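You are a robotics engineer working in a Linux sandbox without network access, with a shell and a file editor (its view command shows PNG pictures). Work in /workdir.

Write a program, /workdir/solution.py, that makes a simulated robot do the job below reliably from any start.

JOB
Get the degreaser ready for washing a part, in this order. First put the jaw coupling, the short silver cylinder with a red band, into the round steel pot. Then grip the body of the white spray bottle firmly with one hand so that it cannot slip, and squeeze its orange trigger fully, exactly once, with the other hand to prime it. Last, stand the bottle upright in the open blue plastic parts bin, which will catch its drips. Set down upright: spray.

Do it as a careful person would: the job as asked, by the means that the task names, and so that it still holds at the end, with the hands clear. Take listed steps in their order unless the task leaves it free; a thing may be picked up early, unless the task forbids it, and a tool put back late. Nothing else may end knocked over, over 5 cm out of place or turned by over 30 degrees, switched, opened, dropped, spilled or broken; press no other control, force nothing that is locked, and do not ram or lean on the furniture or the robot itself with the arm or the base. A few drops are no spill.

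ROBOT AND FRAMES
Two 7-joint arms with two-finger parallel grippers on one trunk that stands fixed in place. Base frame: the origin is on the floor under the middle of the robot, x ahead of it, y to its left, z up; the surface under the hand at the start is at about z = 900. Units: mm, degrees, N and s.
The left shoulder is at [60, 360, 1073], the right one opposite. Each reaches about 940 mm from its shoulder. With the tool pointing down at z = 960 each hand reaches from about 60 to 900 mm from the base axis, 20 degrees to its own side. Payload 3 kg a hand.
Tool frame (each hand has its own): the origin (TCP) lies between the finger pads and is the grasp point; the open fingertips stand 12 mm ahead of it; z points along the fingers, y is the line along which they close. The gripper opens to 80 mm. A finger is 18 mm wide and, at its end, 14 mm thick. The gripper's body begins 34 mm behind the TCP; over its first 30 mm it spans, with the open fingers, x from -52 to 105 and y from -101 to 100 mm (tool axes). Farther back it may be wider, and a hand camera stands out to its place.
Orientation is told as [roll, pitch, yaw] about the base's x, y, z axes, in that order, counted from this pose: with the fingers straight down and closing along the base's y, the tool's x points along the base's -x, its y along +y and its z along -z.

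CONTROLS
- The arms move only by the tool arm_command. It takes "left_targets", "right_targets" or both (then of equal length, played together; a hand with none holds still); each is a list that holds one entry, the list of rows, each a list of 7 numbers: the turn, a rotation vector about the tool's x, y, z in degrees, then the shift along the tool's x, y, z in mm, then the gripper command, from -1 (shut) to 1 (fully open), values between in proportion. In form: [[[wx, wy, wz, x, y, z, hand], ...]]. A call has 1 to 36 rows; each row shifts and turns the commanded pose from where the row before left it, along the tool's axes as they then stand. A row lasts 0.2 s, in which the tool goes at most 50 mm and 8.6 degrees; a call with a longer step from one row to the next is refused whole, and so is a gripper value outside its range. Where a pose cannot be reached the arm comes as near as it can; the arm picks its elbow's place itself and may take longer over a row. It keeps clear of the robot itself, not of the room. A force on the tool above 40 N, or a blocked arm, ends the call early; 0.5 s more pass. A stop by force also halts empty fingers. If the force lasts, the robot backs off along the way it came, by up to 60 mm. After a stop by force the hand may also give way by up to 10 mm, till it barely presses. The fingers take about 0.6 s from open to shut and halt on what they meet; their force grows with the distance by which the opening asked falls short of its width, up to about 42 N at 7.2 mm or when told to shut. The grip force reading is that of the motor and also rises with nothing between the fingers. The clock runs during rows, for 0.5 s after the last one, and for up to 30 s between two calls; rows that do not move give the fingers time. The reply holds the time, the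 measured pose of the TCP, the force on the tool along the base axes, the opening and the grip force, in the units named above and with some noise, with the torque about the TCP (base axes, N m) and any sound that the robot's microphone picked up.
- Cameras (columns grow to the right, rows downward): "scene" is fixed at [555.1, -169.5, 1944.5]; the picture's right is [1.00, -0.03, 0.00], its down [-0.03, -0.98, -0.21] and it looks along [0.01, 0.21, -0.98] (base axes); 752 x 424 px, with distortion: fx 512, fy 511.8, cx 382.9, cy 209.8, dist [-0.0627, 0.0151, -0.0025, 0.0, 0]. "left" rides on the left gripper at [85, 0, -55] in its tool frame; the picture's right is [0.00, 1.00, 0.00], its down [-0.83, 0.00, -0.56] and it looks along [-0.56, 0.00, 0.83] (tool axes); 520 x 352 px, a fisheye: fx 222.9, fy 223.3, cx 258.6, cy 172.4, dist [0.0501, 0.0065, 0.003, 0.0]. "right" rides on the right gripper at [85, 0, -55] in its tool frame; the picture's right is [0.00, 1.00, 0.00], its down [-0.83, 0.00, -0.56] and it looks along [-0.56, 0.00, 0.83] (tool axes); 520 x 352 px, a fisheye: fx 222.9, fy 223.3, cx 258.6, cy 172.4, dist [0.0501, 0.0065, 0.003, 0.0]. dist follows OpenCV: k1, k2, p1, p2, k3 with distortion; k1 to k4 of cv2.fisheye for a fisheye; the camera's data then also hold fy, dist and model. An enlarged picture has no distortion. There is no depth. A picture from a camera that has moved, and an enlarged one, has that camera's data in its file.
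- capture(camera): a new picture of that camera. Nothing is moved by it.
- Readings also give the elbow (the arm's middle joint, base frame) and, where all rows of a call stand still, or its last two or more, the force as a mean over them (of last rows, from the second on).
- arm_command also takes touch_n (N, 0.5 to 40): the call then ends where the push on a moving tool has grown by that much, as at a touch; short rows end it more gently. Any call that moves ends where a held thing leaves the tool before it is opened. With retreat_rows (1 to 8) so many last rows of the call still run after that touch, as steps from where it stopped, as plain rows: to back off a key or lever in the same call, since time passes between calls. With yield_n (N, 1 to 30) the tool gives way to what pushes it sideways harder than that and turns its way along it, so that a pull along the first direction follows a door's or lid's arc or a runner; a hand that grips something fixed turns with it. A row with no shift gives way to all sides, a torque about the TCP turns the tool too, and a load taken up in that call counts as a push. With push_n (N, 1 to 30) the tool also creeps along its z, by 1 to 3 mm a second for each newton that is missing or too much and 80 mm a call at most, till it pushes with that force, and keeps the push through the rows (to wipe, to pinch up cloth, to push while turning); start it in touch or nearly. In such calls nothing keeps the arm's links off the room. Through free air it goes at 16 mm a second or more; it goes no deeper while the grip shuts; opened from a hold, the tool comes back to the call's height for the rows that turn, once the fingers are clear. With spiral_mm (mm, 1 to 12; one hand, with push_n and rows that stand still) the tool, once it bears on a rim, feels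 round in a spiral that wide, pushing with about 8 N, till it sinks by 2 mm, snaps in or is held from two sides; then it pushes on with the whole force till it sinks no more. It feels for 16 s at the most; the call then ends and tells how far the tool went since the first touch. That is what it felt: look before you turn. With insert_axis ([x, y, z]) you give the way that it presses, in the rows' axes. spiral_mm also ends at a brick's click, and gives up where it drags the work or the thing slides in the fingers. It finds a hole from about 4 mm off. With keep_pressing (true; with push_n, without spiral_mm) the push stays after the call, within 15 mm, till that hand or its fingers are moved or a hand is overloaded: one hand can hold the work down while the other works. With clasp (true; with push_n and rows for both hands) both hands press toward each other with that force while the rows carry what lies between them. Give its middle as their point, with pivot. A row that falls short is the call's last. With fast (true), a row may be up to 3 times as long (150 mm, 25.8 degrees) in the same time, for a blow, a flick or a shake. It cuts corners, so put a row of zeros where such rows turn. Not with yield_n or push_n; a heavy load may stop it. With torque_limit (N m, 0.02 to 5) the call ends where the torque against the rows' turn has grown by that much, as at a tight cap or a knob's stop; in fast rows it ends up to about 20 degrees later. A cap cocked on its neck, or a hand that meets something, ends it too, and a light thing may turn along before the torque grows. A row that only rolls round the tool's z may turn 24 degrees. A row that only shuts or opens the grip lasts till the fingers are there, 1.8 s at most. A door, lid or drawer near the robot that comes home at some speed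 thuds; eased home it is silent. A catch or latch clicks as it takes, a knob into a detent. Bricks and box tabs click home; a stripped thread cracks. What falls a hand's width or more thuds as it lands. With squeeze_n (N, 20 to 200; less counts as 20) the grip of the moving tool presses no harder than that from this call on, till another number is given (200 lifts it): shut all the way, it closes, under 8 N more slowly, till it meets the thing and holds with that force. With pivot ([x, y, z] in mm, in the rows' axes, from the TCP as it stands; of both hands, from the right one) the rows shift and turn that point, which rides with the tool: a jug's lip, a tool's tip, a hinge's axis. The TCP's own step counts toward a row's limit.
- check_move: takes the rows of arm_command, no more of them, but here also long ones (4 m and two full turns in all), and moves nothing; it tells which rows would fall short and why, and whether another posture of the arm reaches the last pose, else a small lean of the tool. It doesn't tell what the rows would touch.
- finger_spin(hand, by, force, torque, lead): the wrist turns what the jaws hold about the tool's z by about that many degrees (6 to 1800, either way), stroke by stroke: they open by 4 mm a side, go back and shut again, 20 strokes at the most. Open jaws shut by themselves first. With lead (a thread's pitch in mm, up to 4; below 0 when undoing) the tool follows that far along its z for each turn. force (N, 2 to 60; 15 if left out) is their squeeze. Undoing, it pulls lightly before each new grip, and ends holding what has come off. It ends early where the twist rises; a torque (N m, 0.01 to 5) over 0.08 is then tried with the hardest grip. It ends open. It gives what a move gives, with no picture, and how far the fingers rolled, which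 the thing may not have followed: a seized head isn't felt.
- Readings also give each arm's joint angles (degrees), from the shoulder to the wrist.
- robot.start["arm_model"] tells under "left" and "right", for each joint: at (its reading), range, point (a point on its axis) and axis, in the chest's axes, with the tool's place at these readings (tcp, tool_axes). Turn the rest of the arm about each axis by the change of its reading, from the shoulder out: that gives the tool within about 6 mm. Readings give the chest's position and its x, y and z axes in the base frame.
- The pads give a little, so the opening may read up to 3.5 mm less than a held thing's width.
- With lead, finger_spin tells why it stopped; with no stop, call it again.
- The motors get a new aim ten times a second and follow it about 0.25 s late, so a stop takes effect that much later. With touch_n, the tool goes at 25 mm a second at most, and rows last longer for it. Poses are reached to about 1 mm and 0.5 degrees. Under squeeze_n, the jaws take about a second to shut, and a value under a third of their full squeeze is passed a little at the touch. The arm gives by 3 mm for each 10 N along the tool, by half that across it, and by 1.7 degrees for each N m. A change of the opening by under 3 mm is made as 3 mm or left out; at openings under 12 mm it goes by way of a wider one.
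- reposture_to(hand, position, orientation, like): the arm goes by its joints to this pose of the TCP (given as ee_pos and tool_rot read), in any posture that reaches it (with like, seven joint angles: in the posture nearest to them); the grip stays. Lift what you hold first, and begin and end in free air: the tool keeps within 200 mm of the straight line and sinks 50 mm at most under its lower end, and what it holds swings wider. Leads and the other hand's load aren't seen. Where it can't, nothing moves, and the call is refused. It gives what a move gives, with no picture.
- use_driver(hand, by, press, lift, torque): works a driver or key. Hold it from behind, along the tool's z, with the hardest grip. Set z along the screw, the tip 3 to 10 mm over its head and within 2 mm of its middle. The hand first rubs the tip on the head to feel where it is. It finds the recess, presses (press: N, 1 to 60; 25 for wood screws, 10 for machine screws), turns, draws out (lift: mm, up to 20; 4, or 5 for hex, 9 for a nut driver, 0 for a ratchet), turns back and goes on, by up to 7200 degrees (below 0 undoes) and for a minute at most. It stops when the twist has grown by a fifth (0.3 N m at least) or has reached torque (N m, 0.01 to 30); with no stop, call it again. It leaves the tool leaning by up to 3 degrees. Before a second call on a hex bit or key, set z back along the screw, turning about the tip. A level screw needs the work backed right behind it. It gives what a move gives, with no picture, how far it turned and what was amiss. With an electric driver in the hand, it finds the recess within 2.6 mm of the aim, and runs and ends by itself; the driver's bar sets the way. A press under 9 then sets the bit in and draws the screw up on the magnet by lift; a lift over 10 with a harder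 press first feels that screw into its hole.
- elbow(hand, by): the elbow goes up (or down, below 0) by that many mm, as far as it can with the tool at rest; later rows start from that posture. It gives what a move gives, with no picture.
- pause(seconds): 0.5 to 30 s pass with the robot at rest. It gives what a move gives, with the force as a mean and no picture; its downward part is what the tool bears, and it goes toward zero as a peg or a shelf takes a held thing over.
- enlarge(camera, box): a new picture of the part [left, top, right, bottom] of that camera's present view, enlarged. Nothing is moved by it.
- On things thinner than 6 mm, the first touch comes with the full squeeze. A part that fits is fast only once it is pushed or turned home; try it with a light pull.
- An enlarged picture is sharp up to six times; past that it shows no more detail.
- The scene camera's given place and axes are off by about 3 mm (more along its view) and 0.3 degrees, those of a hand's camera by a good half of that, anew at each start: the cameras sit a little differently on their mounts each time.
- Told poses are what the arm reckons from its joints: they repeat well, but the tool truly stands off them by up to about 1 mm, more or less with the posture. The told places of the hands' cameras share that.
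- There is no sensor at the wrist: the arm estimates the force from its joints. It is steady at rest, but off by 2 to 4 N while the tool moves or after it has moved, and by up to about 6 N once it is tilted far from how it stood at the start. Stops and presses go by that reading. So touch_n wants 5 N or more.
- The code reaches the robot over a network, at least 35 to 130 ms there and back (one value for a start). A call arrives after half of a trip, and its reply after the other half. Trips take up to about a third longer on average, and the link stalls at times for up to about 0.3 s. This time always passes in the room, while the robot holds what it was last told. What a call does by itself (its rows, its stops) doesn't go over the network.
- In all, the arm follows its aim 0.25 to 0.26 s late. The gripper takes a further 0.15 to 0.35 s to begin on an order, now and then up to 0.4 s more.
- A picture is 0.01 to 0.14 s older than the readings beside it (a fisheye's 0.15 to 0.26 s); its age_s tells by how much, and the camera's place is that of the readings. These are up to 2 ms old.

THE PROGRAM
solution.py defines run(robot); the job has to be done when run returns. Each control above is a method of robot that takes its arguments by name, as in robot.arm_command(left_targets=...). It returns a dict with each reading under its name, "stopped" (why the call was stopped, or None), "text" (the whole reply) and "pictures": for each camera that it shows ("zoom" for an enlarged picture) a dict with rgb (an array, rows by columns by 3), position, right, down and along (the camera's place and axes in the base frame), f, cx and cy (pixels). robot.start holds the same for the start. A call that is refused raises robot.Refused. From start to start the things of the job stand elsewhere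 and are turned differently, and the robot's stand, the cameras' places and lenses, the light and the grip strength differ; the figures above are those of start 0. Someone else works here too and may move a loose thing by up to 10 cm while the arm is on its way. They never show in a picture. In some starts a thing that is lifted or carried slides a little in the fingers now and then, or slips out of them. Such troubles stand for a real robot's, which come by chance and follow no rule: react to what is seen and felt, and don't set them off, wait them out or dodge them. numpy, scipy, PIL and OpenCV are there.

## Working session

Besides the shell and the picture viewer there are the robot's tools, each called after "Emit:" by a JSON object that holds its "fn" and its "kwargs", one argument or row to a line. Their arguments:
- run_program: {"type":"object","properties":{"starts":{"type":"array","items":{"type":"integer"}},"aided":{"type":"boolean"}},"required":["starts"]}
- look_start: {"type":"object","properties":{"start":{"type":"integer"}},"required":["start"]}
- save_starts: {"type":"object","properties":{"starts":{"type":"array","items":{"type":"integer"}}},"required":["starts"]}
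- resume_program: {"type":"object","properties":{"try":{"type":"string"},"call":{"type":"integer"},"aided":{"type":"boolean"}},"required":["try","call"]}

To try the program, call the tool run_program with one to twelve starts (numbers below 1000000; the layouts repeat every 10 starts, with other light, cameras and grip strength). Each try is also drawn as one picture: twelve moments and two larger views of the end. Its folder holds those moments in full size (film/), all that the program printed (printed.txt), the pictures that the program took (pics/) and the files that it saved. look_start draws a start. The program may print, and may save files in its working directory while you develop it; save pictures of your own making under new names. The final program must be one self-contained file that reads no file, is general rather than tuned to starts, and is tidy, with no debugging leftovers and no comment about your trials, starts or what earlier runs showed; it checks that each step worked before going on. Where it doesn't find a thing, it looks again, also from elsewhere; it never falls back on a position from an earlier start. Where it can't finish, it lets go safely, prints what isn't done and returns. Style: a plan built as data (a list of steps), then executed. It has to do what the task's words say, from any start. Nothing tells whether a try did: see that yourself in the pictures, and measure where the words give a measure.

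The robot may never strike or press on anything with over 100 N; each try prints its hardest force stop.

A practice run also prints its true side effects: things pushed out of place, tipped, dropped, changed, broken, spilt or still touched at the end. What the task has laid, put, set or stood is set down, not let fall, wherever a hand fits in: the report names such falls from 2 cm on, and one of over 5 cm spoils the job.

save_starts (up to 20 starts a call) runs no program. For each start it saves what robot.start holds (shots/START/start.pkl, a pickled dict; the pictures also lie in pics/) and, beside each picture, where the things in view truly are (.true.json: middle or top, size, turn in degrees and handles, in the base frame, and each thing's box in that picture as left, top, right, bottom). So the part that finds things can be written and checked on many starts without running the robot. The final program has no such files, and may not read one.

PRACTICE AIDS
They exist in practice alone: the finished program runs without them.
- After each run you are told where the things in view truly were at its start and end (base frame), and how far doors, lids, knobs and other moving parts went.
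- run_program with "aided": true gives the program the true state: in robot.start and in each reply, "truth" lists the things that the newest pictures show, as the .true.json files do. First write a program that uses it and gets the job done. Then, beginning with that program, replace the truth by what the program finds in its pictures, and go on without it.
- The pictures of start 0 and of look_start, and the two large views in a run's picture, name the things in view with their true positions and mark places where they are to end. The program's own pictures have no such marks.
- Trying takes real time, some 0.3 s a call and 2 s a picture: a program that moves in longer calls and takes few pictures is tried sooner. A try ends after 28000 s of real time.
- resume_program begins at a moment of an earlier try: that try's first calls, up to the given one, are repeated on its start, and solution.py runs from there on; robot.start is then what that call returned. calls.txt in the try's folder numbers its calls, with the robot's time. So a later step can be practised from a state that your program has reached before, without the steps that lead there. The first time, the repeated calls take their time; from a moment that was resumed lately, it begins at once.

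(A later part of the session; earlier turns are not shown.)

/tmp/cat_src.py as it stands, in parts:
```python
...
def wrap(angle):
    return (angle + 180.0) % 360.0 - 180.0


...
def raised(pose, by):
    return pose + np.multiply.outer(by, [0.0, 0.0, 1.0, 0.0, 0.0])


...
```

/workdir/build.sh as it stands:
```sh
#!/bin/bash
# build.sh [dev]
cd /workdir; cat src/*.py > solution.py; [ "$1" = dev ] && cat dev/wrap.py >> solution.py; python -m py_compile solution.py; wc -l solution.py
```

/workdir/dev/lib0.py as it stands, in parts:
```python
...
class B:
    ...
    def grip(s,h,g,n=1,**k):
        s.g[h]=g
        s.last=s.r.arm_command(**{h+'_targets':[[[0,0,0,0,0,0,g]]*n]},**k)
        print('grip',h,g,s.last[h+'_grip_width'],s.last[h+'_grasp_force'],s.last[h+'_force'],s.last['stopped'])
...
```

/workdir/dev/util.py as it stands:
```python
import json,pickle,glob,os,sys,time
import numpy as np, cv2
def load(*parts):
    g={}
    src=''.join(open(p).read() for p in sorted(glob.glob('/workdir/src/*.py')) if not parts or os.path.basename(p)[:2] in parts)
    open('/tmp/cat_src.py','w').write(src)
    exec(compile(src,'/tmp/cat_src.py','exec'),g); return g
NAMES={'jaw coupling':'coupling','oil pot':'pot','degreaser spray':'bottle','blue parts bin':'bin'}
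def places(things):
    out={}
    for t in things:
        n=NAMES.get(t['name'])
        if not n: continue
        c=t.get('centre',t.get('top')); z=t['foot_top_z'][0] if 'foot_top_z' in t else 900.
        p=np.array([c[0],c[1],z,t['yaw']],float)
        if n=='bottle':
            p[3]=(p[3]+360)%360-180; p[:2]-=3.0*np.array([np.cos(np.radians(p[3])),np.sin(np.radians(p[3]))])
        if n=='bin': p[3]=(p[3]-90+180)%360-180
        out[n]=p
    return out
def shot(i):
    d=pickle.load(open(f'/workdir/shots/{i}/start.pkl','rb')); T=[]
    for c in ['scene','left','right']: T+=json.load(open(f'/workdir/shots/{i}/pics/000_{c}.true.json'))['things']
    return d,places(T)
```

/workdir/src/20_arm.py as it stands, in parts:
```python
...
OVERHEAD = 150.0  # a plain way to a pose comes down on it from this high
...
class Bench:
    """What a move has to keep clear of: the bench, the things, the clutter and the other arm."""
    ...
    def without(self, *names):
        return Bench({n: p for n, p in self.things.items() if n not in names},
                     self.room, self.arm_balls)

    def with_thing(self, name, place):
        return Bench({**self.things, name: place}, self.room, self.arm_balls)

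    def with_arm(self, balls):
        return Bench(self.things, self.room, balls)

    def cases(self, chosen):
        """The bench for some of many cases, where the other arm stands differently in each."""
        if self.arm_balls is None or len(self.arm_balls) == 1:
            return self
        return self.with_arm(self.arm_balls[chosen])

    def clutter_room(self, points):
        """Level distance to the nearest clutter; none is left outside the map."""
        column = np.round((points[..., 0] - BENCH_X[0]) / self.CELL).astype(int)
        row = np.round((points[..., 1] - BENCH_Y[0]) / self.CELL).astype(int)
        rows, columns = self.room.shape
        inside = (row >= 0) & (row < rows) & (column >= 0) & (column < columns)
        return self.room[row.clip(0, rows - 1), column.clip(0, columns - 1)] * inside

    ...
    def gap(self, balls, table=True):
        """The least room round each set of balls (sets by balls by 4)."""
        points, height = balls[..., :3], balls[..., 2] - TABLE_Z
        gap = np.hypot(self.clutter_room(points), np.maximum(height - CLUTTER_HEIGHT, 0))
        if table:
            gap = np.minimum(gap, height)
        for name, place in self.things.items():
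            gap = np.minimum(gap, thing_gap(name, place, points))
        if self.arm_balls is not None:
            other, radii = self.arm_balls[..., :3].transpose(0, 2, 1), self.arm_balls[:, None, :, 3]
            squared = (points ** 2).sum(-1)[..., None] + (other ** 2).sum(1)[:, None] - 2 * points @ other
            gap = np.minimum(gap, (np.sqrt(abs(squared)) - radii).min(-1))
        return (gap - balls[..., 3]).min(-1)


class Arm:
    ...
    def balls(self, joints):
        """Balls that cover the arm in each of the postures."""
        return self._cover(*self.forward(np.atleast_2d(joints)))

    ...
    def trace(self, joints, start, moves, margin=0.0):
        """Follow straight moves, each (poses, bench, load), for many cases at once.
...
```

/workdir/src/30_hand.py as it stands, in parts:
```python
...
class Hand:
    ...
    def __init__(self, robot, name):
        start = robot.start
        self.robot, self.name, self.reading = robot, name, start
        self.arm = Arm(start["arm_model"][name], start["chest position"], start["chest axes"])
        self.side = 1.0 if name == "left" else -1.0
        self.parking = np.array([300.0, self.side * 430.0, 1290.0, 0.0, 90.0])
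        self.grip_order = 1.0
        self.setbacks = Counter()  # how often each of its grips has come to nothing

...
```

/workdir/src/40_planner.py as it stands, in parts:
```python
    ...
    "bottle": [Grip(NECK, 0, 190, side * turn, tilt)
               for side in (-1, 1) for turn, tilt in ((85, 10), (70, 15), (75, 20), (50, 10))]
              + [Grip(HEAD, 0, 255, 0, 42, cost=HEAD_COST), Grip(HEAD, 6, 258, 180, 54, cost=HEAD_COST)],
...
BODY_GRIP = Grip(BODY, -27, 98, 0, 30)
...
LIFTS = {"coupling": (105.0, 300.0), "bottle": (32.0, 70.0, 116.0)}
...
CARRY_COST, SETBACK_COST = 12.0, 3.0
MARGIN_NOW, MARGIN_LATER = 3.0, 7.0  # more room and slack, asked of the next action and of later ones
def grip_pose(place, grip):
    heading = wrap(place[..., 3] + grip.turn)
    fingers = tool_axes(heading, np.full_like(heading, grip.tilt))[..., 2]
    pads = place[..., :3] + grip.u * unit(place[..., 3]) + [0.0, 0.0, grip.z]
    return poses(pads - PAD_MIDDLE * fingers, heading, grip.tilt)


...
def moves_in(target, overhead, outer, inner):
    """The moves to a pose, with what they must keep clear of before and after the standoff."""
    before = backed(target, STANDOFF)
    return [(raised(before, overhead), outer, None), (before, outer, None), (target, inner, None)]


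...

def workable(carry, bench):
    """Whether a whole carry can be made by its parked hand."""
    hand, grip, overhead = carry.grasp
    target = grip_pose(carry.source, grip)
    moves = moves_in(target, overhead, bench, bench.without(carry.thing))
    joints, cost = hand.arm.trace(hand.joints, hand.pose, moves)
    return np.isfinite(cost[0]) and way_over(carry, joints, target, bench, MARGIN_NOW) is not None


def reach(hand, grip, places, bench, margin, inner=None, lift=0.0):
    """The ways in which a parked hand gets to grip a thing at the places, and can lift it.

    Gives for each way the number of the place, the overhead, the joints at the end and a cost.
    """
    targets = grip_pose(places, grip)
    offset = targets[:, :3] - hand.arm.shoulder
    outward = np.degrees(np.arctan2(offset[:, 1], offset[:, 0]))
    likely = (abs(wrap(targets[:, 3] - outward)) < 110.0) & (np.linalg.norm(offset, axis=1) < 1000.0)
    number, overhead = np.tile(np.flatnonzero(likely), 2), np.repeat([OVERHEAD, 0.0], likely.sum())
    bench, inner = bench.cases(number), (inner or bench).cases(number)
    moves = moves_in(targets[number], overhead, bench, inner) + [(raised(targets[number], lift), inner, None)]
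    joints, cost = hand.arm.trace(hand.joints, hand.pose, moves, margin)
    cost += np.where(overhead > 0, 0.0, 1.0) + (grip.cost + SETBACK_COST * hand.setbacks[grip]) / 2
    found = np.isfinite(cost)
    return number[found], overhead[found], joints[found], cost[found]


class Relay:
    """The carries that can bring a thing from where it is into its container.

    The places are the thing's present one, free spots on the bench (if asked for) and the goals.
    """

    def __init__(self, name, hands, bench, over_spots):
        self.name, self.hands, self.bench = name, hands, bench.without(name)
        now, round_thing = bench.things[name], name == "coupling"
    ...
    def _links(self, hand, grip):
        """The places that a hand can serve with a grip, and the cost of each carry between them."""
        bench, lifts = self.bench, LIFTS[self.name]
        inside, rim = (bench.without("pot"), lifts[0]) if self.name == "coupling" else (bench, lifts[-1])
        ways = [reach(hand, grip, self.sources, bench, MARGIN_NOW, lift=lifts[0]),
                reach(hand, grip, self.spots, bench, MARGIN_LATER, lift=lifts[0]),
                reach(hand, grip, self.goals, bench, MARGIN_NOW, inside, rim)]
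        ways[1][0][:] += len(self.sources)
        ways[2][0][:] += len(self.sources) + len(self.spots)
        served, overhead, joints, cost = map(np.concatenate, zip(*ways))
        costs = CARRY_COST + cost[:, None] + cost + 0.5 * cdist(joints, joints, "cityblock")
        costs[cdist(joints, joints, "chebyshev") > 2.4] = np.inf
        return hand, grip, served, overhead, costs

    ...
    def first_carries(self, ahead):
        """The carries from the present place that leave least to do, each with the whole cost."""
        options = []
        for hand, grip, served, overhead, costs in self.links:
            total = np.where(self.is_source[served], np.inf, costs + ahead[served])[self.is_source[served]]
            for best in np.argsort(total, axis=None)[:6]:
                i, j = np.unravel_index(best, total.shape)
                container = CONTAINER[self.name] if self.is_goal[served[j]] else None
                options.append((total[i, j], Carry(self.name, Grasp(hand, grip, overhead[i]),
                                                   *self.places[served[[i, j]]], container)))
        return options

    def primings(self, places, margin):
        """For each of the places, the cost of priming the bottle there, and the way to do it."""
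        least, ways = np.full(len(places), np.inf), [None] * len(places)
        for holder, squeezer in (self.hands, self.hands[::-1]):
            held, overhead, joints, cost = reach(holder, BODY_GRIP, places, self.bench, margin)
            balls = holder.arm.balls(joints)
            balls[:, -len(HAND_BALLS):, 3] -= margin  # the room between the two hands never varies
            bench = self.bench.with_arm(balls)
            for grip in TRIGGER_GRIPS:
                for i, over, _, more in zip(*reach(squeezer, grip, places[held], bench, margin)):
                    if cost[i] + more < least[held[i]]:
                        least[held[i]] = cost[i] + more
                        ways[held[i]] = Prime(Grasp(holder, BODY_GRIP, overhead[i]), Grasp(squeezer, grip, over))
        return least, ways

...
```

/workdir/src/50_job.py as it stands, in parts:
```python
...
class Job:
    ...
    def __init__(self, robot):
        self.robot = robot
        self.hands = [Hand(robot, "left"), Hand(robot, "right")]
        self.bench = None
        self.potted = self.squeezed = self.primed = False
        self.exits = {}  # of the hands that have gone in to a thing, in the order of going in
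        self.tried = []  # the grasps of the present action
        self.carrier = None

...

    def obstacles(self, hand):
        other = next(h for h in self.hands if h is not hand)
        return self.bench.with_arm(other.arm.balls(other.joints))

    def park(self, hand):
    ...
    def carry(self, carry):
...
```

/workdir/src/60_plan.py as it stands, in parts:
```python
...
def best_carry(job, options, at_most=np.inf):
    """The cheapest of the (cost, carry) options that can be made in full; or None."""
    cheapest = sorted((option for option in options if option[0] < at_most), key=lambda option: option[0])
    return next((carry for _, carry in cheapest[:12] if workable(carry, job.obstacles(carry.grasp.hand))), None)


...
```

```bash
cd /workdir; python - <<'E'
p='/workdir/src/40_planner.py'; s=open(p).read()
s=s.replace("((85, 10), (70, 15), (75, 20), (50, 10))","((81, 20), (70, 18), (58, 13), (48, 9))")
a=s.index("def reach(hand"); b=s.index("class Relay")
s=s[:a]+'''def reach(hand, grip, name, places, bench, margin, inner=None, lift=0.0):
    """The ways in which a parked hand gets to grip a thing at the places, and can lift it.

    Gives for each way the number of the place, the overhead, the joints at the end and a cost.
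    """
    targets = grip_pose(places, grip)
    offset = targets[:, :3] - hand.arm.shoulder
    outward = np.degrees(np.arctan2(offset[:, 1], offset[:, 0]))
    likely = (abs(wrap(targets[:, 3] - outward)) < 110.0) & (np.linalg.norm(offset, axis=1) < 1000.0)
    number, overhead = np.tile(np.flatnonzero(likely), 2), np.repeat([OVERHEAD, 0.0], likely.sum())
    outer, inner = bench.with_thing(name, places[:, None]).cases(number), (inner or bench).cases(number)
    moves = moves_in(targets[number], overhead, outer, inner) + [(raised(targets[number], lift), inner, None)]
    joints, cost = hand.arm.trace(hand.joints, hand.pose, moves, margin)
    cost += np.where(overhead > 0, 0.0, 1.0) + (grip.cost + SETBACK_COST * hand.setbacks[grip]) / 2
    found = np.isfinite(cost)
    return number[found], overhead[found], joints[found], cost[found]


'''+s[b:]
s=s.replace('''        bench, lifts = self.bench, LIFTS[self.name]
        inside, rim = (bench.without("pot"), lifts[0]) if self.name == "coupling" else (bench, lifts[-1])
        ways = [reach(hand, grip, self.sources, bench, MARGIN_NOW, lift=lifts[0]),
                reach(hand, grip, self.spots, bench, MARGIN_LATER, lift=lifts[0]),
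                reach(hand, grip, self.goals, bench, MARGIN_NOW, inside, rim)]
''','''        name, bench, lifts = self.name, self.bench.beside(hand.other), LIFTS[self.name]
        inside, rim = (bench.without("pot"), lifts[0]) if name == "coupling" else (bench, lifts[-1])
        ways = [reach(hand, grip, name, self.sources, bench, MARGIN_NOW, lift=lifts[0]),
                reach(hand, grip, name, self.spots, bench, MARGIN_LATER, lift=lifts[0]),
                reach(hand, grip, name, self.goals, bench, MARGIN_NOW, inside, rim)]
''')
s=s.replace("reach(holder, BODY_GRIP, places, self.bench, margin)",'reach(holder, BODY_GRIP, "bottle", places, self.bench.beside(squeezer), margin)')
s=s.replace("reach(squeezer, grip, places[held], bench, margin)",'reach(squeezer, grip, "bottle", places[held], bench, margin)')
s=s.replace("np.argsort(total, axis=None)[:6]","np.argsort(total, axis=None)[:4]")
s=s.replace("def workable(carry, bench):","def workable(carry, bench):").replace("""    target = grip_pose(carry.source, grip)
    moves""","""    target, bench = grip_pose(carry.source, grip), bench.beside(hand.other)
    moves""")
open(p,'w').write(s)
p='/workdir/src/20_arm.py'; s=open(p).read()
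a=s.index("    def cases(self"); b=s.index("    def clutter_room")
s=s[:a]+'''    def beside(self, hand):
        """The bench with that hand's arm as it stands."""
        return self.with_arm(hand.arm.balls(hand.joints)[0])

    def cases(self, chosen):
        """The bench for some of many cases, where a thing or the other arm stands differently in each."""
        things = {name: place[chosen] if place.ndim == 3 else place for name, place in self.things.items()}
        return Bench(things, self.room, self.arm_balls[chosen] if np.ndim(self.arm_balls) == 3 else self.arm_balls)

'''+s[b:]
s=s.replace('''            other, radii = self.arm_balls[..., :3].transpose(0, 2, 1), self.arm_balls[:, None, :, 3]
            squared = (points ** 2).sum(-1)[..., None] + (other ** 2).sum(1)[:, None] - 2 * points @ other
''','''            other, radii = self.arm_balls[..., :3].swapaxes(-1, -2), self.arm_balls[..., None, :, 3]
            squared = ((points ** 2).sum(-1)[..., None] + (other ** 2).sum(-2)[..., None, :]
                       - 2 * points @ other)
''')
open(p,'w').write(s)
p='/workdir/src/30_hand.py'; s=open(p).read()
s=s.replace("        self.grip_order = 1.0\n        self.setbacks","        self.other = None\n        self.grip_order = 1.0\n        self.setbacks")
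open(p,'w').write(s)
p='/workdir/src/50_job.py'; s=open(p).read()
s=s.replace('''        self.bench = None
''','''        self.hands[0].other, self.hands[1].other = self.hands[::-1]
        self.bench = None
''',1)
s=s.replace('''    def obstacles(self, hand):
        other = next(h for h in self.hands if h is not hand)
        return self.bench.with_arm(other.arm.balls(other.joints))
''','''    def obstacles(self, hand):
        return self.bench.beside(hand.other)
''')
open(p,'w').write(s)
p='/workdir/src/60_plan.py'; s=open(p).read()
s=s.replace("workable(carry, job.obstacles(carry.grasp.hand))","workable(carry, job.bench)")
open(p,'w').write(s)
E
./build.sh dev; export OMP_NUM_THREADS=1 OPENBLAS_NUM_THREADS=1; (python dev/t_plan.py 0 1 2 3 4 > /tmp/p1.txt 2>&1 &  python dev/t_plan.py 5 6 7 8 9 > /tmp/p2.txt 2>&1; wait); cat /tmp/p1.txt /tmp/p2.txt | sed 's/{.*//' | cut -c1-150
```

```text
1461 solution.py
== start 0 
   carry coupling right coupling turn 0 tilt 90 over 0 [ 775. -229.  900.   15.] -> [574.  49. 906.  45.] pot 0.6 s
   carry bottle left head turn 180 tilt 54 over 150 [ 755.  116.  900. -179.] -> [ 525. -150.  900.   80.] None 33.5 s
   prime right body turn 0 tilt 30 over 150 | left trigger turn -90 tilt 15 over 150 1.0 s
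   carry bottle left neck turn -81 tilt 20 over 150 [ 525. -150.  900.   80.] -> [635. 256. 904. 136.] bin 1.2 s
== start 1 
   carry coupling right coupling turn 0 tilt 90 over 150 [ 690. -462.  900.    0.] -> [ 616. -112.  906.   30.] pot 0.6 s
   carry bottle right neck turn 81 tilt 20 over 150 [ 793. -220.  900.   -1.] -> [840. -60. 900. -40.] None 39.2 s
   prime left body turn 0 tilt 30 over 150 | right trigger turn 90 tilt 15 over 150 1.1 s
   carry bottle right neck turn 81 tilt 20 over 150 [840. -60. 900. -40.] -> [626. 244. 904.  12.] bin 1.2 s
== start 2 
   carry coupling left coupling turn 0 tilt 75 over 0 [ 705. -166.  900.  -30.] -> [559. 322. 906.  60.] pot 0.6 s
   prime right body turn 0 tilt 30 over 150 | left trigger turn -90 tilt 15 over 0 1.0 s
   carry bottle left neck turn -81 tilt 20 over 0 [ 818. -143.  900.   81.] -> [702. 117. 904. 106.] bin 1.1 s
== start 3 
   carry coupling right coupling turn 0 tilt 90 over 150 [ 756. -225.  900.    0.] -> [569. 132. 906.  45.] pot 0.7 s
   carry bottle left head turn 180 tilt 54 over 150 [802.  96. 900. 172.] -> [525. -15. 900. 100.] None 38.5 s
   prime right body turn 0 tilt 30 over 150 | left trigger turn -90 tilt 15 over 150 0.6 s
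   carry bottle left neck turn -81 tilt 20 over 150 [525. -15. 900. 100.] -> [908. 296. 904. 104.] bin 0.8 s
== start 4 
   carry coupling right coupling turn 0 tilt 90 over 150 [ 713. -268.  900.   15.] -> [631. -39. 906.  30.] pot 0.6 s
   carry bottle right neck turn -48 tilt 9 over 0 [ 793. -145.  900.  105.] -> [ 570. -195.  900.  120.] None 40.2 s
   prime right body turn 0 tilt 30 over 0 | left trigger turn -90 tilt 15 over 0 0.9 s
   carry bottle left head turn 180 tilt 54 over 150 [ 570. -195.  900.  120.] -> [849. 167. 904. 167.] bin 1.0 s
== start 5 
   carry coupling right coupling turn 0 tilt 90 over 150 [ 633. -123.  900.   45.] -> [642.  31. 906.  60.] pot 0.6 s
   prime left body turn 0 tilt 30 over 0 | right trigger turn 90 tilt 15 over 150 1.1 s
   carry bottle right neck turn 58 tilt 13 over 150 [ 755. -119.  900.    2.] -> [ 570. -150.  900.   60.] None 35.1 s
   carry bottle left neck turn -70 tilt 18 over 150 [ 570. -150.  900.   60.] -> [812. 240. 904.  98.] bin 1.2 s
== start 6 
   carry coupling right coupling turn 0 tilt 90 over 0 [ 773. -247.  900.    0.] -> [523. -22. 906.  30.] pot 0.6 s
   prime right body turn 0 tilt 30 over 150 | left trigger turn -90 tilt 15 over 150 1.1 s
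   carry bottle left neck turn -70 tilt 18 over 0 [718. 122. 900.   3.] -> [502. 312. 904. 318.] bin 1.2 s
== start 7 
   carry bottle left neck turn 70 tilt 18 over 0 [ 572. -210.  900.  -59.] -> [525. 255. 900. -20.] None 33.4 s
   carry coupling right coupling turn 0 tilt 90 over 150 [ 749. -318.  900.   75.] -> [ 695. -194.  906.   90.] pot 0.6 s
   prime right body turn 0 tilt 30 over 0 | left trigger turn -90 tilt 15 over 150 1.0 s
   carry bottle left neck turn -81 tilt 20 over 150 [525. 255. 900. -20.] -> [718. 249. 904.  30.] bin 1.1 s
== start 8 
   carry coupling left coupling turn 0 tilt 75 over 150 [649. 133. 900. -30.] -> [611. 271. 906. -15.] pot 0.5 s
   prime right body turn 0 tilt 30 over 150 | left trigger turn -90 tilt 15 over 150 0.8 s
   carry bottle left neck turn -81 tilt 20 over 150 [754.  92. 900.  34.] -> [874. 326. 904. 374.] bin 0.9 s
== start 9 
   carry coupling right coupling turn 0 tilt 75 over 150 [ 770. -253.  900.   90.] -> [469. 163. 906. 120.] pot 0.6 s
   prime left body turn 0 tilt 30 over 150 | right trigger turn 90 tilt 15 over 0 1.1 s
   carry bottle right neck turn -70 tilt 18 over 150 [ 703. -119.  900.   10.] -> [675. 209. 904.  75.] bin 1.3 s
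```

```bash
cd /workdir; python - <<'E'
p='/workdir/src/40_planner.py'; s=open(p).read()
s=s.replace('''    number, overhead = np.tile(np.flatnonzero(likely), 2), np.repeat([OVERHEAD, 0.0], likely.sum())
''','''    overheads = [OVERHEAD] if margin >= MARGIN_LATER else [OVERHEAD, 0.0]
    number, overhead = np.tile(np.flatnonzero(likely), len(overheads)), np.repeat(overheads, likely.sum())
''')
open(p,'w').write(s)
E
./build.sh dev; export OMP_NUM_THREADS=1 OPENBLAS_NUM_THREADS=1; (python dev/t_plan.py 0 1 3 > /tmp/p1.txt 2>&1 &  python dev/t_plan.py 4 5 7 > /tmp/p2.txt 2>&1; wait); cat /tmp/p1.txt /tmp/p2.txt | sed 's/{.*//' | cut -c1-150
```

```text
1462 solution.py
== start 0 
   carry coupling right coupling turn 0 tilt 90 over 0 [ 775. -229.  900.   15.] -> [574.  49. 906.  45.] pot 0.7 s
   carry bottle left head turn 180 tilt 54 over 150 [ 755.  116.  900. -179.] -> [ 525. -150.  900.   80.] None 16.0 s
   prime right body turn 0 tilt 30 over 150 | left trigger turn -90 tilt 15 over 150 1.0 s
   carry bottle left neck turn -81 tilt 20 over 150 [ 525. -150.  900.   80.] -> [635. 256. 904. 136.] bin 1.2 s
== start 1 
   carry coupling right coupling turn 0 tilt 90 over 150 [ 690. -462.  900.    0.] -> [ 616. -112.  906.   30.] pot 0.6 s
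   carry bottle right neck turn 81 tilt 20 over 150 [ 793. -220.  900.   -1.] -> [840. -60. 900. -40.] None 20.3 s
   prime left body turn 0 tilt 30 over 150 | right trigger turn 90 tilt 15 over 150 1.1 s
   carry bottle right neck turn 81 tilt 20 over 150 [840. -60. 900. -40.] -> [626. 244. 904.  12.] bin 1.2 s
== start 3 
   carry coupling right coupling turn 0 tilt 90 over 150 [ 756. -225.  900.    0.] -> [569. 132. 906.  45.] pot 0.7 s
   carry bottle left head turn 180 tilt 54 over 150 [802.  96. 900. 172.] -> [525. -15. 900. 100.] None 19.2 s
   prime right body turn 0 tilt 30 over 150 | left trigger turn -90 tilt 15 over 150 0.6 s
   carry bottle left neck turn -81 tilt 20 over 150 [525. -15. 900. 100.] -> [908. 296. 904. 104.] bin 0.8 s
== start 4 
   carry coupling right coupling turn 0 tilt 90 over 150 [ 713. -268.  900.   15.] -> [631. -39. 906.  30.] pot 0.6 s
   carry bottle right neck turn -48 tilt 9 over 0 [ 793. -145.  900.  105.] -> [ 525. -150.  900.  120.] None 21.0 s
   prime right body turn 0 tilt 30 over 150 | left trigger turn -90 tilt 15 over 150 0.9 s
   carry bottle left head turn 180 tilt 54 over 150 [ 525. -150.  900.  120.] -> [849. 167. 904. 155.] bin 1.1 s
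== start 5 
   carry coupling right coupling turn 0 tilt 90 over 150 [ 633. -123.  900.   45.] -> [642.  31. 906.  60.] pot 0.6 s
   prime left body turn 0 tilt 30 over 0 | right trigger turn 90 tilt 15 over 150 1.1 s
   carry bottle right neck turn 58 tilt 13 over 150 [ 755. -119.  900.    2.] -> [ 570. -150.  900.   60.] None 18.9 s
   carry bottle left neck turn -70 tilt 18 over 150 [ 570. -150.  900.   60.] -> [812. 240. 904.  98.] bin 1.2 s
== start 7 
   carry bottle left neck turn 48 tilt 9 over 150 [ 572. -210.  900.  -59.] -> [615.  75. 900. -20.] None 15.8 s
   carry coupling right coupling turn 0 tilt 90 over 150 [ 749. -318.  900.   75.] -> [ 695. -194.  906.   90.] pot 0.5 s
   prime right body turn 0 tilt 30 over 150 | left trigger turn -90 tilt 15 over 150 1.0 s
   carry bottle left neck turn -81 tilt 20 over 150 [615.  75. 900. -20.] -> [718. 249. 904.  18.] bin 1.1 s
```

Emit:
{"fn": "run_program", "kwargs": {
  "starts": [0,1,2,3,4,5,6,7,8,9,13,16],
  "aided": true
}}

```text
start 0: the program ran to its end; ended at 446 s after 270 calls; force stops 0; side effects: none; picture: runs/011_start0/film.png
truly, at the start (base frame, mm): jaw coupling middle [775.0, -229.0, 928.0], turned 113.0 degrees; oil pot middle [574.0, 49.0, 940.0], turned -29.0 degrees; degreaser spray middle [752.0, 116.0, 1035.0], turned 1.0 degrees; degreaser spray trigger middle [715.0, 115.0, 1125.0], turned to -0.0 degrees (shut 0.0, open 20.0); blue parts bin top [635.0, 256.0, 904.0], turned -98.0 degrees; blue parts bin middle [635.0, 256.0, 945.0], turned -98.0 degrees; belt pulley middle [591.0, -320.0, 915.0], turned -93.0 degrees; sponge middle [420.0, -220.0, 916.0]; housing blank middle [400.0, 220.0, 915.0], turned -93.0 degrees; housing blank middle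 [400.0, 100.0, 915.0], turned -86.0 degrees; housing blank middle [400.0, -20.0, 915.0], turned -79.0 degrees; bow shackle middle [520.0, -506.0, 910.0], turned -86.0 degrees
truly, at the end (base frame, mm): jaw coupling middle [574.0, 46.0, 934.0], turned 135.0 degrees; oil pot middle [575.0, 48.0, 940.0], turned -28.0 degrees; degreaser spray middle [644.0, 257.0, 1039.0], turned -150.0 degrees; degreaser spray trigger middle [676.0, 276.0, 1129.0], turned to -0.0 degrees (shut 0.0, open 20.0); blue parts bin top [635.0, 256.0, 904.0], turned -98.0 degrees; bow shackle middle [400.0, -506.0, 910.0], turned -93.0 degrees; housing blank middle [400.0, 220.0, 915.0], turned -93.0 degrees; bow shackle middle [520.0, -506.0, 910.0], turned -86.0 degrees; sponge middle [420.0, -220.0, 916.0]
truly, parts that move: degreaser spray trigger turns from 0 (shut) to 20 (open) degrees: -0 at the start, -0 to 20 on the way, -0 at the end; main bench screw drawer slides from 0 (shut) to 400 (open) mm: 0 at the start, 0 to 0 on the way, 0 at the end
Done: put the jaw coupling into the pot
Setback: the bottle is no longer where it was
Done: hold the bottle and squeeze its trigger once
Done: stand the bottle in the bin

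start 1: the program ran to its end; ended at 242 s after 145 calls; force stops 0; side effects: none; picture: runs/011_start1/film.png
truly, at the start (base frame, mm): jaw coupling middle [690.0, -462.0, 928.0], turned 85.0 degrees; oil pot middle [616.0, -112.0, 940.0], turned -19.0 degrees; degreaser spray middle [796.0, -220.0, 1035.0], turned 179.0 degrees; degreaser spray trigger middle [833.0, -221.0, 1125.0], turned to -0.0 degrees (shut 0.0, open 20.0); blue parts bin top [626.0, 244.0, 904.0], turned 126.0 degrees; blue parts bin middle [626.0, 244.0, 945.0], turned 126.0 degrees; housing blank middle [350.0, 50.0, 915.0], turned -86.0 degrees; housing blank middle [350.0, 170.0, 915.0], turned -93.0 degrees; belt pulley middle [600.0, -456.0, 915.0], turned -93.0 degrees; housing blank middle [350.0, -70.0, 915.0], turned -79.0 degrees; sponge middle [370.0, -270.0, 916.0]; bow shackle middle [470.0, -556.0, 910.0], turned -86.0 degrees
truly, at the end (base frame, mm): jaw coupling middle [618.0, -112.0, 934.0], turned 120.0 degrees; oil pot middle [618.0, -111.0, 940.0], turned -20.0 degrees; degreaser spray middle [631.0, 243.0, 1039.0], turned -154.0 degrees; degreaser spray trigger middle [664.0, 259.0, 1129.0], turned to -0.0 degrees (shut 0.0, open 20.0); bow shackle middle [350.0, -556.0, 910.0], turned -93.0 degrees; sponge middle [370.0, -270.0, 916.0]; bow shackle middle [470.0, -556.0, 910.0], turned -86.0 degrees
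truly, parts that move: degreaser spray trigger turns from 0 (shut) to 20 (open) degrees: -0 at the start, -0 to 20 on the way, -0 at the end
Done: put the jaw coupling into the pot
Done: hold the bottle and squeeze its trigger once
Done: stand the bottle in the bin

start 2: the program ran to its end; ended at 310 s after 186 calls; force stops 0; side effects: none; picture: runs/011_start2/film.png
truly, at the start (base frame, mm): jaw coupling middle [705.0, -166.0, 928.0], turned -61.0 degrees; oil pot middle [559.0, 322.0, 940.0], turned 90.0 degrees; degreaser spray middle [818.0, -140.0, 1035.0], turned -99.0 degrees; degreaser spray trigger middle [824.0, -103.0, 1125.0], turned to -0.0 degrees (shut 0.0, open 20.0); blue parts bin top [702.0, 117.0, 904.0], turned -20.0 degrees; belt pulley middle [600.0, -321.0, 915.0], turned -93.0 degrees; bow shackle middle [470.0, -456.0, 910.0], turned -86.0 degrees; blue parts bin middle [702.0, 117.0, 945.0], turned -20.0 degrees; sponge middle [370.0, -170.0, 916.0]; bow shackle middle [350.0, -456.0, 910.0], turned -93.0 degrees; housing blank middle [350.0, 270.0, 915.0], turned -93.0 degrees; hand file middle [750.0, -450.0, 911.0], turned -93.0 degrees; housing blank middle [350.0, 150.0, 915.0], turned -86.0 degrees
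truly, at the end (base frame, mm): jaw coupling middle [562.0, 319.0, 934.0], turned -26.0 degrees; oil pot middle [563.0, 320.0, 940.0], turned 94.0 degrees; degreaser spray middle [708.0, 118.0, 1039.0], turned -83.0 degrees; degreaser spray trigger middle [703.0, 154.0, 1129.0], turned to -0.0 degrees (shut 0.0, open 20.0); blue parts bin top [702.0, 117.0, 904.0], turned -20.0 degrees; bow shackle middle [350.0, -456.0, 910.0], turned -93.0 degrees; housing blank middle [350.0, 270.0, 915.0], turned -93.0 degrees; bow shackle middle [470.0, -456.0, 910.0], turned -86.0 degrees
truly, parts that move: degreaser spray trigger turns from 0 (shut) to 20 (open) degrees: -0 at the start, -0 to 20 on the way, -0 at the end
Done: put the jaw coupling into the pot
Done: hold the bottle and squeeze its trigger once
Done: stand the bottle in the bin

start 3: the program ran to its end; ended at 304 s after 178 calls; force stops 0; side effects: none; picture: runs/011_start3/film.png
truly, at the start (base frame, mm): jaw coupling middle [756.0, -225.0, 928.0], turned -11.0 degrees; oil pot middle [569.0, 132.0, 940.0], turned -155.0 degrees; degreaser spray middle [799.0, 96.0, 1035.0], turned -8.0 degrees; degreaser spray trigger middle [762.0, 101.0, 1125.0], turned to -0.0 degrees (shut 0.0, open 20.0); blue parts bin top [908.0, 296.0, 904.0], turned 2.0 degrees; housing blank middle [400.0, 220.0, 915.0], turned -93.0 degrees; housing blank middle [400.0, 100.0, 915.0], turned -86.0 degrees; sponge middle [420.0, -220.0, 916.0]; housing blank middle [400.0, -20.0, 915.0], turned -79.0 degrees; belt pulley middle [650.0, -234.0, 915.0], turned -93.0 degrees
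truly, at the end (base frame, mm): jaw coupling middle [569.0, 131.0, 934.0], turned 45.0 degrees; oil pot middle [569.0, 132.0, 940.0], turned -155.0 degrees; degreaser spray middle [909.0, 305.0, 1039.0], turned -74.0 degrees; degreaser spray trigger middle [899.0, 340.0, 1129.0], turned to -0.0 degrees (shut 0.0, open 20.0); bow shackle middle [400.0, -506.0, 910.0], turned -93.0 degrees; housing blank middle [400.0, 220.0, 915.0], turned -93.0 degrees; bow shackle middle [520.0, -506.0, 910.0], turned -86.0 degrees; sponge middle [420.0, -220.0, 916.0]
truly, parts that move: degreaser spray trigger turns from 0 (shut) to 20 (open) degrees: -0 at the start, -0 to 20 on the way, -0 at the end; main bench screw drawer slides from 0 (shut) to 400 (open) mm: 0 at the start, 0 to 0 on the way, 0 at the end
Done: put the jaw coupling into the pot
Done: hold the bottle and squeeze its trigger once
Done: stand the bottle in the bin

start 4: the program ran to its end; ended at 521 s after 294 calls; force stops 0; side effects: none; picture: runs/011_start4/film.png
truly, at the start (base frame, mm): jaw coupling middle [713.0, -268.0, 928.0], turned -34.0 degrees; oil pot middle [631.0, -39.0, 940.0], turned -26.0 degrees; degreaser spray middle [792.0, -142.0, 1035.0], turned -75.0 degrees; degreaser spray trigger middle [783.0, -106.0, 1125.0], turned to -0.0 degrees (shut 0.0, open 20.0); blue parts bin top [849.0, 167.0, 904.0], turned 77.0 degrees; belt pulley middle [600.0, -399.0, 915.0], turned -93.0 degrees; sponge middle [370.0, -220.0, 916.0]; bow shackle middle [470.0, -506.0, 910.0], turned -86.0 degrees; blue parts bin middle [849.0, 167.0, 945.0], turned 77.0 degrees; hand file middle [750.0, -500.0, 911.0], turned -93.0 degrees
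truly, at the end (base frame, mm): jaw coupling middle [632.0, -40.0, 934.0], turned -60.0 degrees; oil pot middle [631.0, -39.0, 940.0], turned -26.0 degrees; degreaser spray middle [846.0, 166.0, 1039.0], turned -15.0 degrees; degreaser spray trigger middle [810.0, 176.0, 1129.0], turned to -0.0 degrees (shut 0.0, open 20.0); bow shackle middle [350.0, -506.0, 910.0], turned -93.0 degrees; bow shackle middle [470.0, -506.0, 910.0], turned -86.0 degrees; housing blank middle [350.0, 220.0, 915.0], turned -93.0 degrees; sponge middle [370.0, -220.0, 916.0]
truly, parts that move: degreaser spray trigger turns from 0 (shut) to 20 (open) degrees: -0 at the start, -0 to 20 on the way, -0 at the end
Done: put the jaw coupling into the pot
Done: hold the bottle and squeeze its trigger once
Done: stand the bottle in the bin

start 5: the program ran to its end; ended at 554 s after 351 calls; force stops 0; side effects: none; picture: runs/011_start5/film.png
truly, at the start (base frame, mm): jaw coupling middle [633.0, -123.0, 928.0], turned -78.0 degrees; oil pot middle [642.0, 31.0, 940.0], turned 53.0 degrees; degreaser spray middle [758.0, -119.0, 1035.0], turned -178.0 degrees; degreaser spray trigger middle [795.0, -118.0, 1125.0], turned to -0.0 degrees (shut 0.0, open 20.0); blue parts bin top [812.0, 240.0, 904.0], turned -160.0 degrees; housing blank middle [400.0, 220.0, 915.0], turned -93.0 degrees; sponge middle [420.0, -220.0, 916.0]; housing blank middle [400.0, 100.0, 915.0], turned -86.0 degrees; belt pulley middle [650.0, -406.0, 915.0], turned -93.0 degrees; blue parts bin middle [812.0, 240.0, 945.0], turned -160.0 degrees; bow shackle middle [520.0, -506.0, 910.0], turned -86.0 degrees
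truly, at the end (base frame, mm): jaw coupling middle [642.0, 28.0, 934.0], turned -16.0 degrees; oil pot middle [642.0, 30.0, 940.0], turned 53.0 degrees; degreaser spray middle [810.0, 246.0, 1039.0], turned -88.0 degrees; degreaser spray trigger middle [809.0, 282.0, 1129.0], turned to -0.0 degrees (shut 0.0, open 20.0); bow shackle middle [400.0, -506.0, 910.0], turned -93.0 degrees; housing blank middle [400.0, 220.0, 915.0], turned -93.0 degrees; bow shackle middle [520.0, -506.0, 910.0], turned -86.0 degrees; sponge middle [420.0, -220.0, 916.0]
truly, parts that move: degreaser spray trigger turns from 0 (shut) to 20 (open) degrees: -0 at the start, -0 to 20 on the way, -0 at the end; main bench screw drawer slides from 0 (shut) to 400 (open) mm: 0 at the start, 0 to 0 on the way, 0 at the end
Setback: the coupling has shifted
Done: put the jaw coupling into the pot
Done: hold the bottle and squeeze its trigger once
Done: stand the bottle in the bin

start 6: the program ran to its end; ended at 382 s after 228 calls; force stops 0; side effects: none; picture: runs/011_start6/film.png
truly, at the start (base frame, mm): jaw coupling middle [773.0, -247.0, 928.0], turned -154.0 degrees; oil pot middle [523.0, -22.0, 940.0], turned 19.0 degrees; degreaser spray middle [721.0, 122.0, 1035.0], turned -177.0 degrees; degreaser spray trigger middle [758.0, 124.0, 1125.0], turned to -0.0 degrees (shut 0.0, open 20.0); blue parts bin top [502.0, 312.0, 904.0], turned -168.0 degrees; blue parts bin middle [502.0, 312.0, 945.0], turned -168.0 degrees; sponge middle [370.0, -220.0, 916.0]; housing blank middle [350.0, -20.0, 915.0], turned -79.0 degrees; housing blank middle [350.0, 220.0, 915.0], turned -93.0 degrees; belt pulley middle [600.0, -261.0, 915.0], turned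 -93.0 degrees; housing blank middle [350.0, 100.0, 915.0], turned -86.0 degrees
truly, at the end (base frame, mm): jaw coupling middle [523.0, -21.0, 934.0], turned -76.0 degrees; oil pot middle [523.0, -22.0, 940.0], turned 18.0 degrees; degreaser spray middle [509.0, 323.0, 1039.0], turned 134.0 degrees; degreaser spray trigger middle [534.0, 297.0, 1129.0], turned to -0.0 degrees (shut 0.0, open 20.0); bow shackle middle [350.0, -506.0, 910.0], turned -93.0 degrees; bow shackle middle [470.0, -506.0, 910.0], turned -86.0 degrees; housing blank middle [350.0, 220.0, 915.0], turned -93.0 degrees; sponge middle [370.0, -220.0, 916.0]; blue parts bin middle [502.0, 312.0, 945.0], turned -168.0 degrees
truly, parts that move: degreaser spray trigger turns from 0 (shut) to 20 (open) degrees: -0 at the start, -0 to 20 on the way, -0 at the end
Setback: the coupling is no longer where it was
Setback: the right hand was stopped in row 12 (right hand): the held thing left the tool; the commanded pose is now the measured one
Setback: the right hand was stopped in row 7 (right hand): the held thing left the tool; the commanded pose is now the measured one
Done: put the jaw coupling into the pot
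Done: hold the bottle and squeeze its trigger once
Done: stand the bottle in the bin

start 7: the program ran to its end; ended at 310 s after 188 calls; force stops 0; side effects: none; picture: runs/011_start7/film.png
truly, at the start (base frame, mm): jaw coupling middle [749.0, -318.0, 928.0], turned -164.0 degrees; oil pot middle [695.0, -194.0, 940.0], turned -6.0 degrees; degreaser spray middle [574.0, -213.0, 1035.0], turned 121.0 degrees; degreaser spray trigger middle [593.0, -245.0, 1125.0], turned to -0.0 degrees (shut 0.0, open 20.0); blue parts bin top [718.0, 249.0, 904.0], turned 144.0 degrees; housing blank middle [400.0, 100.0, 915.0], turned -86.0 degrees; housing blank middle [400.0, -20.0, 915.0], turned -79.0 degrees; sponge middle [420.0, -220.0, 916.0]; bow shackle middle [520.0, -506.0, 910.0], turned -86.0 degrees; belt pulley middle [650.0, -472.0, 915.0], turned -93.0 degrees; housing blank middle [400.0, 220.0, 915.0], turned -93.0 degrees; blue parts bin middle [718.0, 249.0, 945.0], turned 144.0 degrees; bow shackle middle [400.0, -506.0, 910.0], turned -93.0 degrees
truly, at the end (base frame, mm): jaw coupling middle [692.0, -193.0, 934.0], turned -105.0 degrees; oil pot middle [695.0, -194.0, 940.0], turned -6.0 degrees; degreaser spray middle [721.0, 254.0, 1039.0], turned -151.0 degrees; degreaser spray trigger middle [753.0, 272.0, 1129.0], turned to -0.0 degrees (shut 0.0, open 20.0); bow shackle middle [400.0, -506.0, 910.0], turned -93.0 degrees; housing blank middle [400.0, 220.0, 915.0], turned -93.0 degrees; bow shackle middle [520.0, -506.0, 910.0], turned -86.0 degrees; sponge middle [420.0, -220.0, 916.0]
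truly, parts that move: degreaser spray trigger turns from 0 (shut) to 20 (open) degrees: -0 at the start, -0 to 20 on the way, -0 at the end; main bench screw drawer slides from 0 (shut) to 400 (open) mm: 0 at the start, 0 to 0 on the way, 0 at the end; main bench gauge drawer slides from 0 (shut) to 400 (open) mm: 0 at the start, 0 to 0 on the way, 0 at the end
Done: put the jaw coupling into the pot
Done: hold the bottle and squeeze its trigger once
Done: stand the bottle in the bin

start 8: the program ran to its end; ended at 220 s after 144 calls; force stops 0; side effects: none; picture: runs/011_start8/film.png
truly, at the start (base frame, mm): jaw coupling middle [649.0, 133.0, 928.0], turned -96.0 degrees; oil pot middle [611.0, 271.0, 940.0], turned -123.0 degrees; degreaser spray middle [756.0, 94.0, 1035.0], turned -146.0 degrees; degreaser spray trigger middle [787.0, 115.0, 1125.0], turned to -0.0 degrees (shut 0.0, open 20.0); blue parts bin top [874.0, 326.0, 904.0], turned -112.0 degrees; belt pulley middle [700.0, -166.0, 915.0], turned -93.0 degrees; sponge middle [470.0, -170.0, 916.0]; housing blank middle [450.0, 30.0, 915.0], turned -79.0 degrees; housing blank middle [450.0, 270.0, 915.0], turned -93.0 degrees; bow shackle middle [570.0, -456.0, 910.0], turned -86.0 degrees; housing blank middle [450.0, 150.0, 915.0], turned -86.0 degrees
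truly, at the end (base frame, mm): jaw coupling middle [610.0, 272.0, 934.0], turned -105.0 degrees; oil pot middle [610.0, 272.0, 940.0], turned -123.0 degrees; degreaser spray middle [878.0, 321.0, 1039.0], turned -168.0 degrees; degreaser spray trigger middle [914.0, 329.0, 1129.0], turned to -0.0 degrees (shut 0.0, open 20.0); bow shackle middle [450.0, -456.0, 910.0], turned -93.0 degrees; housing blank middle [450.0, 270.0, 915.0], turned -93.0 degrees
truly, parts that move: degreaser spray trigger turns from 0 (shut) to 20 (open) degrees: -0 at the start, -0 to 20 on the way, -0 at the end; main bench screw drawer slides from 0 (shut) to 400 (open) mm: 0 at the start, 0 to 0 on the way, 0 at the end
Done: put the jaw coupling into the pot
Done: hold the bottle and squeeze its trigger once
Done: stand the bottle in the bin

start 9: the program ran to its end; ended at 272 s after 166 calls; force stops 0; side effects: none; picture: runs/011_start9/film.png
truly, at the start (base frame, mm): jaw coupling middle [770.0, -253.0, 928.0], turned -48.0 degrees; oil pot middle [469.0, 163.0, 940.0], turned 77.0 degrees; degreaser spray middle [706.0, -118.0, 1035.0], turned -170.0 degrees; degreaser spray trigger middle [743.0, -111.0, 1125.0], turned to -0.0 degrees (shut 0.0, open 20.0); blue parts bin top [675.0, 209.0, 904.0], turned -15.0 degrees; belt pulley middle [600.0, -253.0, 915.0], turned -93.0 degrees; blue parts bin middle [675.0, 209.0, 945.0], turned -15.0 degrees; sponge middle [370.0, -270.0, 916.0]; housing blank middle [350.0, 170.0, 915.0], turned -93.0 degrees; hand file middle [750.0, -550.0, 911.0], turned -93.0 degrees; housing blank middle [350.0, -70.0, 915.0], turned -79.0 degrees; housing blank middle [350.0, 50.0, 915.0], turned -86.0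 degrees
truly, at the end (base frame, mm): jaw coupling middle [466.0, 163.0, 934.0], turned -44.0 degrees; oil pot middle [469.0, 164.0, 940.0], turned 79.0 degrees; degreaser spray middle [678.0, 212.0, 1039.0], turned -142.0 degrees; degreaser spray trigger middle [707.0, 234.0, 1129.0], turned to -0.0 degrees (shut 0.0, open 20.0); blue parts bin top [675.0, 209.0, 904.0], turned -15.0 degrees; bow shackle middle [350.0, -556.0, 910.0], turned -93.0 degrees; sponge middle [370.0, -270.0, 916.0]; bow shackle middle [470.0, -556.0, 910.0], turned -86.0 degrees
truly, parts that move: degreaser spray trigger turns from 0 (shut) to 20 (open) degrees: -0 at the start, -0 to 20 on the way, -0 at the end
Setback: the coupling is no longer where it was
Done: put the jaw coupling into the pot
Done: hold the bottle and squeeze its trigger once
Done: stand the bottle in the bin

start 13: the program ran to its end; ended at 422 s after 275 calls; force stops 0; side effects: none; picture: runs/011_start13/film.png
truly, at the start (base frame, mm): jaw coupling middle [756.0, -225.0, 928.0], turned -11.0 degrees; oil pot middle [569.0, 132.0, 940.0], turned -155.0 degrees; degreaser spray middle [799.0, 96.0, 1035.0], turned -8.0 degrees; degreaser spray trigger middle [762.0, 101.0, 1125.0], turned to -0.0 degrees (shut 0.0, open 20.0); blue parts bin top [908.0, 296.0, 904.0], turned 2.0 degrees; housing blank middle [400.0, 220.0, 915.0], turned -93.0 degrees; sponge middle [420.0, -220.0, 916.0]; housing blank middle [400.0, 100.0, 915.0], turned -86.0 degrees; belt pulley middle [650.0, -234.0, 915.0], turned -93.0 degrees; housing blank middle [400.0, -20.0, 915.0], turned -79.0 degrees
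truly, at the end (base frame, mm): jaw coupling middle [567.0, 125.0, 934.0], turned 60.0 degrees; oil pot middle [570.0, 132.0, 940.0], turned -156.0 degrees; degreaser spray middle [564.0, -94.0, 1035.0], turned -99.0 degrees; degreaser spray trigger middle [570.0, -58.0, 1125.0], turned to -0.0 degrees (shut 0.0, open 20.0); blue parts bin top [908.0, 296.0, 904.0], turned 2.0 degrees; belt pulley middle [650.0, -234.0, 915.0], turned -93.0 degrees; sponge middle [420.0, -220.0, 916.0]; housing blank middle [400.0, -20.0, 915.0], turned -79.0 degrees; bow shackle middle [520.0, -506.0, 910.0], turned -86.0 degrees; bow shackle middle [400.0, -506.0, 910.0], turned -93.0 degrees; housing blank middle [400.0, 100.0, 915.0], turned -86.0 degrees; hand file middle [800.0, -500.0, 911.0], turned -93.0 degrees; housing blank middle [400.0, 220.0, 915.0], turned -93.0 degrees
truly, parts that move: degreaser spray trigger turns from 0 (shut) to 20 (open) degrees: -0 at the start, -0 to -0 on the way, -0 at the end; main bench screw drawer slides from 0 (shut) to 400 (open) mm: 0 at the start, 0 to 0 on the way, 0 at the end
Done: put the jaw coupling into the pot
Setback: the right hand was stopped in row 7 (right hand): the held thing left the tool; the commanded pose is now the measured one
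Setback: the bottle's body isn't held firmly
Setback: the bottle's body isn't held firmly
Setback: the bottle's body isn't held firmly
Setback: the bottle's body isn't held firmly
Setback: the bottle's body isn't held firmly
Not done: hold the bottle and squeeze its trigger once
Not done: stand the bottle in the bin

start 16: the program ran to its end; ended at 222 s after 140 calls; force stops 0; side effects: none; picture: runs/011_start16/film.png
truly, at the start (base frame, mm): jaw coupling middle [773.0, -247.0, 928.0], turned -154.0 degrees; oil pot middle [523.0, -22.0, 940.0], turned 19.0 degrees; degreaser spray middle [722.0, 122.0, 1035.0], turned -177.0 degrees; degreaser spray trigger middle [758.0, 124.0, 1125.0], turned to -0.0 degrees (shut 0.0, open 20.0); blue parts bin top [502.0, 312.0, 904.0], turned -168.0 degrees; blue parts bin middle [502.0, 312.0, 945.0], turned -168.0 degrees; housing blank middle [350.0, 220.0, 915.0], turned -93.0 degrees; housing blank middle [350.0, 100.0, 915.0], turned -86.0 degrees; housing blank middle [350.0, -20.0, 915.0], turned -79.0 degrees; sponge middle [370.0, -220.0, 916.0]; belt pulley middle [600.0, -261.0, 915.0], turned -93.0 degrees
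truly, at the end (base frame, mm): jaw coupling middle [529.0, -21.0, 934.0], turned -149.0 degrees; oil pot middle [524.0, -24.0, 940.0], turned 19.0 degrees; degreaser spray middle [504.0, 306.0, 1039.0], turned 137.0 degrees; degreaser spray trigger middle [531.0, 281.0, 1129.0], turned to -0.0 degrees (shut 0.0, open 20.0); blue parts bin top [502.0, 312.0, 904.0], turned -168.0 degrees; bow shackle middle [350.0, -506.0, 910.0], turned -93.0 degrees; bow shackle middle [470.0, -506.0, 910.0], turned -86.0 degrees; housing blank middle [350.0, 220.0, 915.0], turned -93.0 degrees; sponge middle [370.0, -220.0, 916.0]; blue parts bin middle [502.0, 312.0, 945.0], turned -168.0 degrees
truly, parts that move: degreaser spray trigger turns from 0 (shut) to 20 (open) degrees: -0 at the start, -0 to 20 on the way, -0 at the end
Done: put the jaw coupling into the pot
Done: hold the bottle and squeeze its trigger once
Done: stand the bottle in the bin
```

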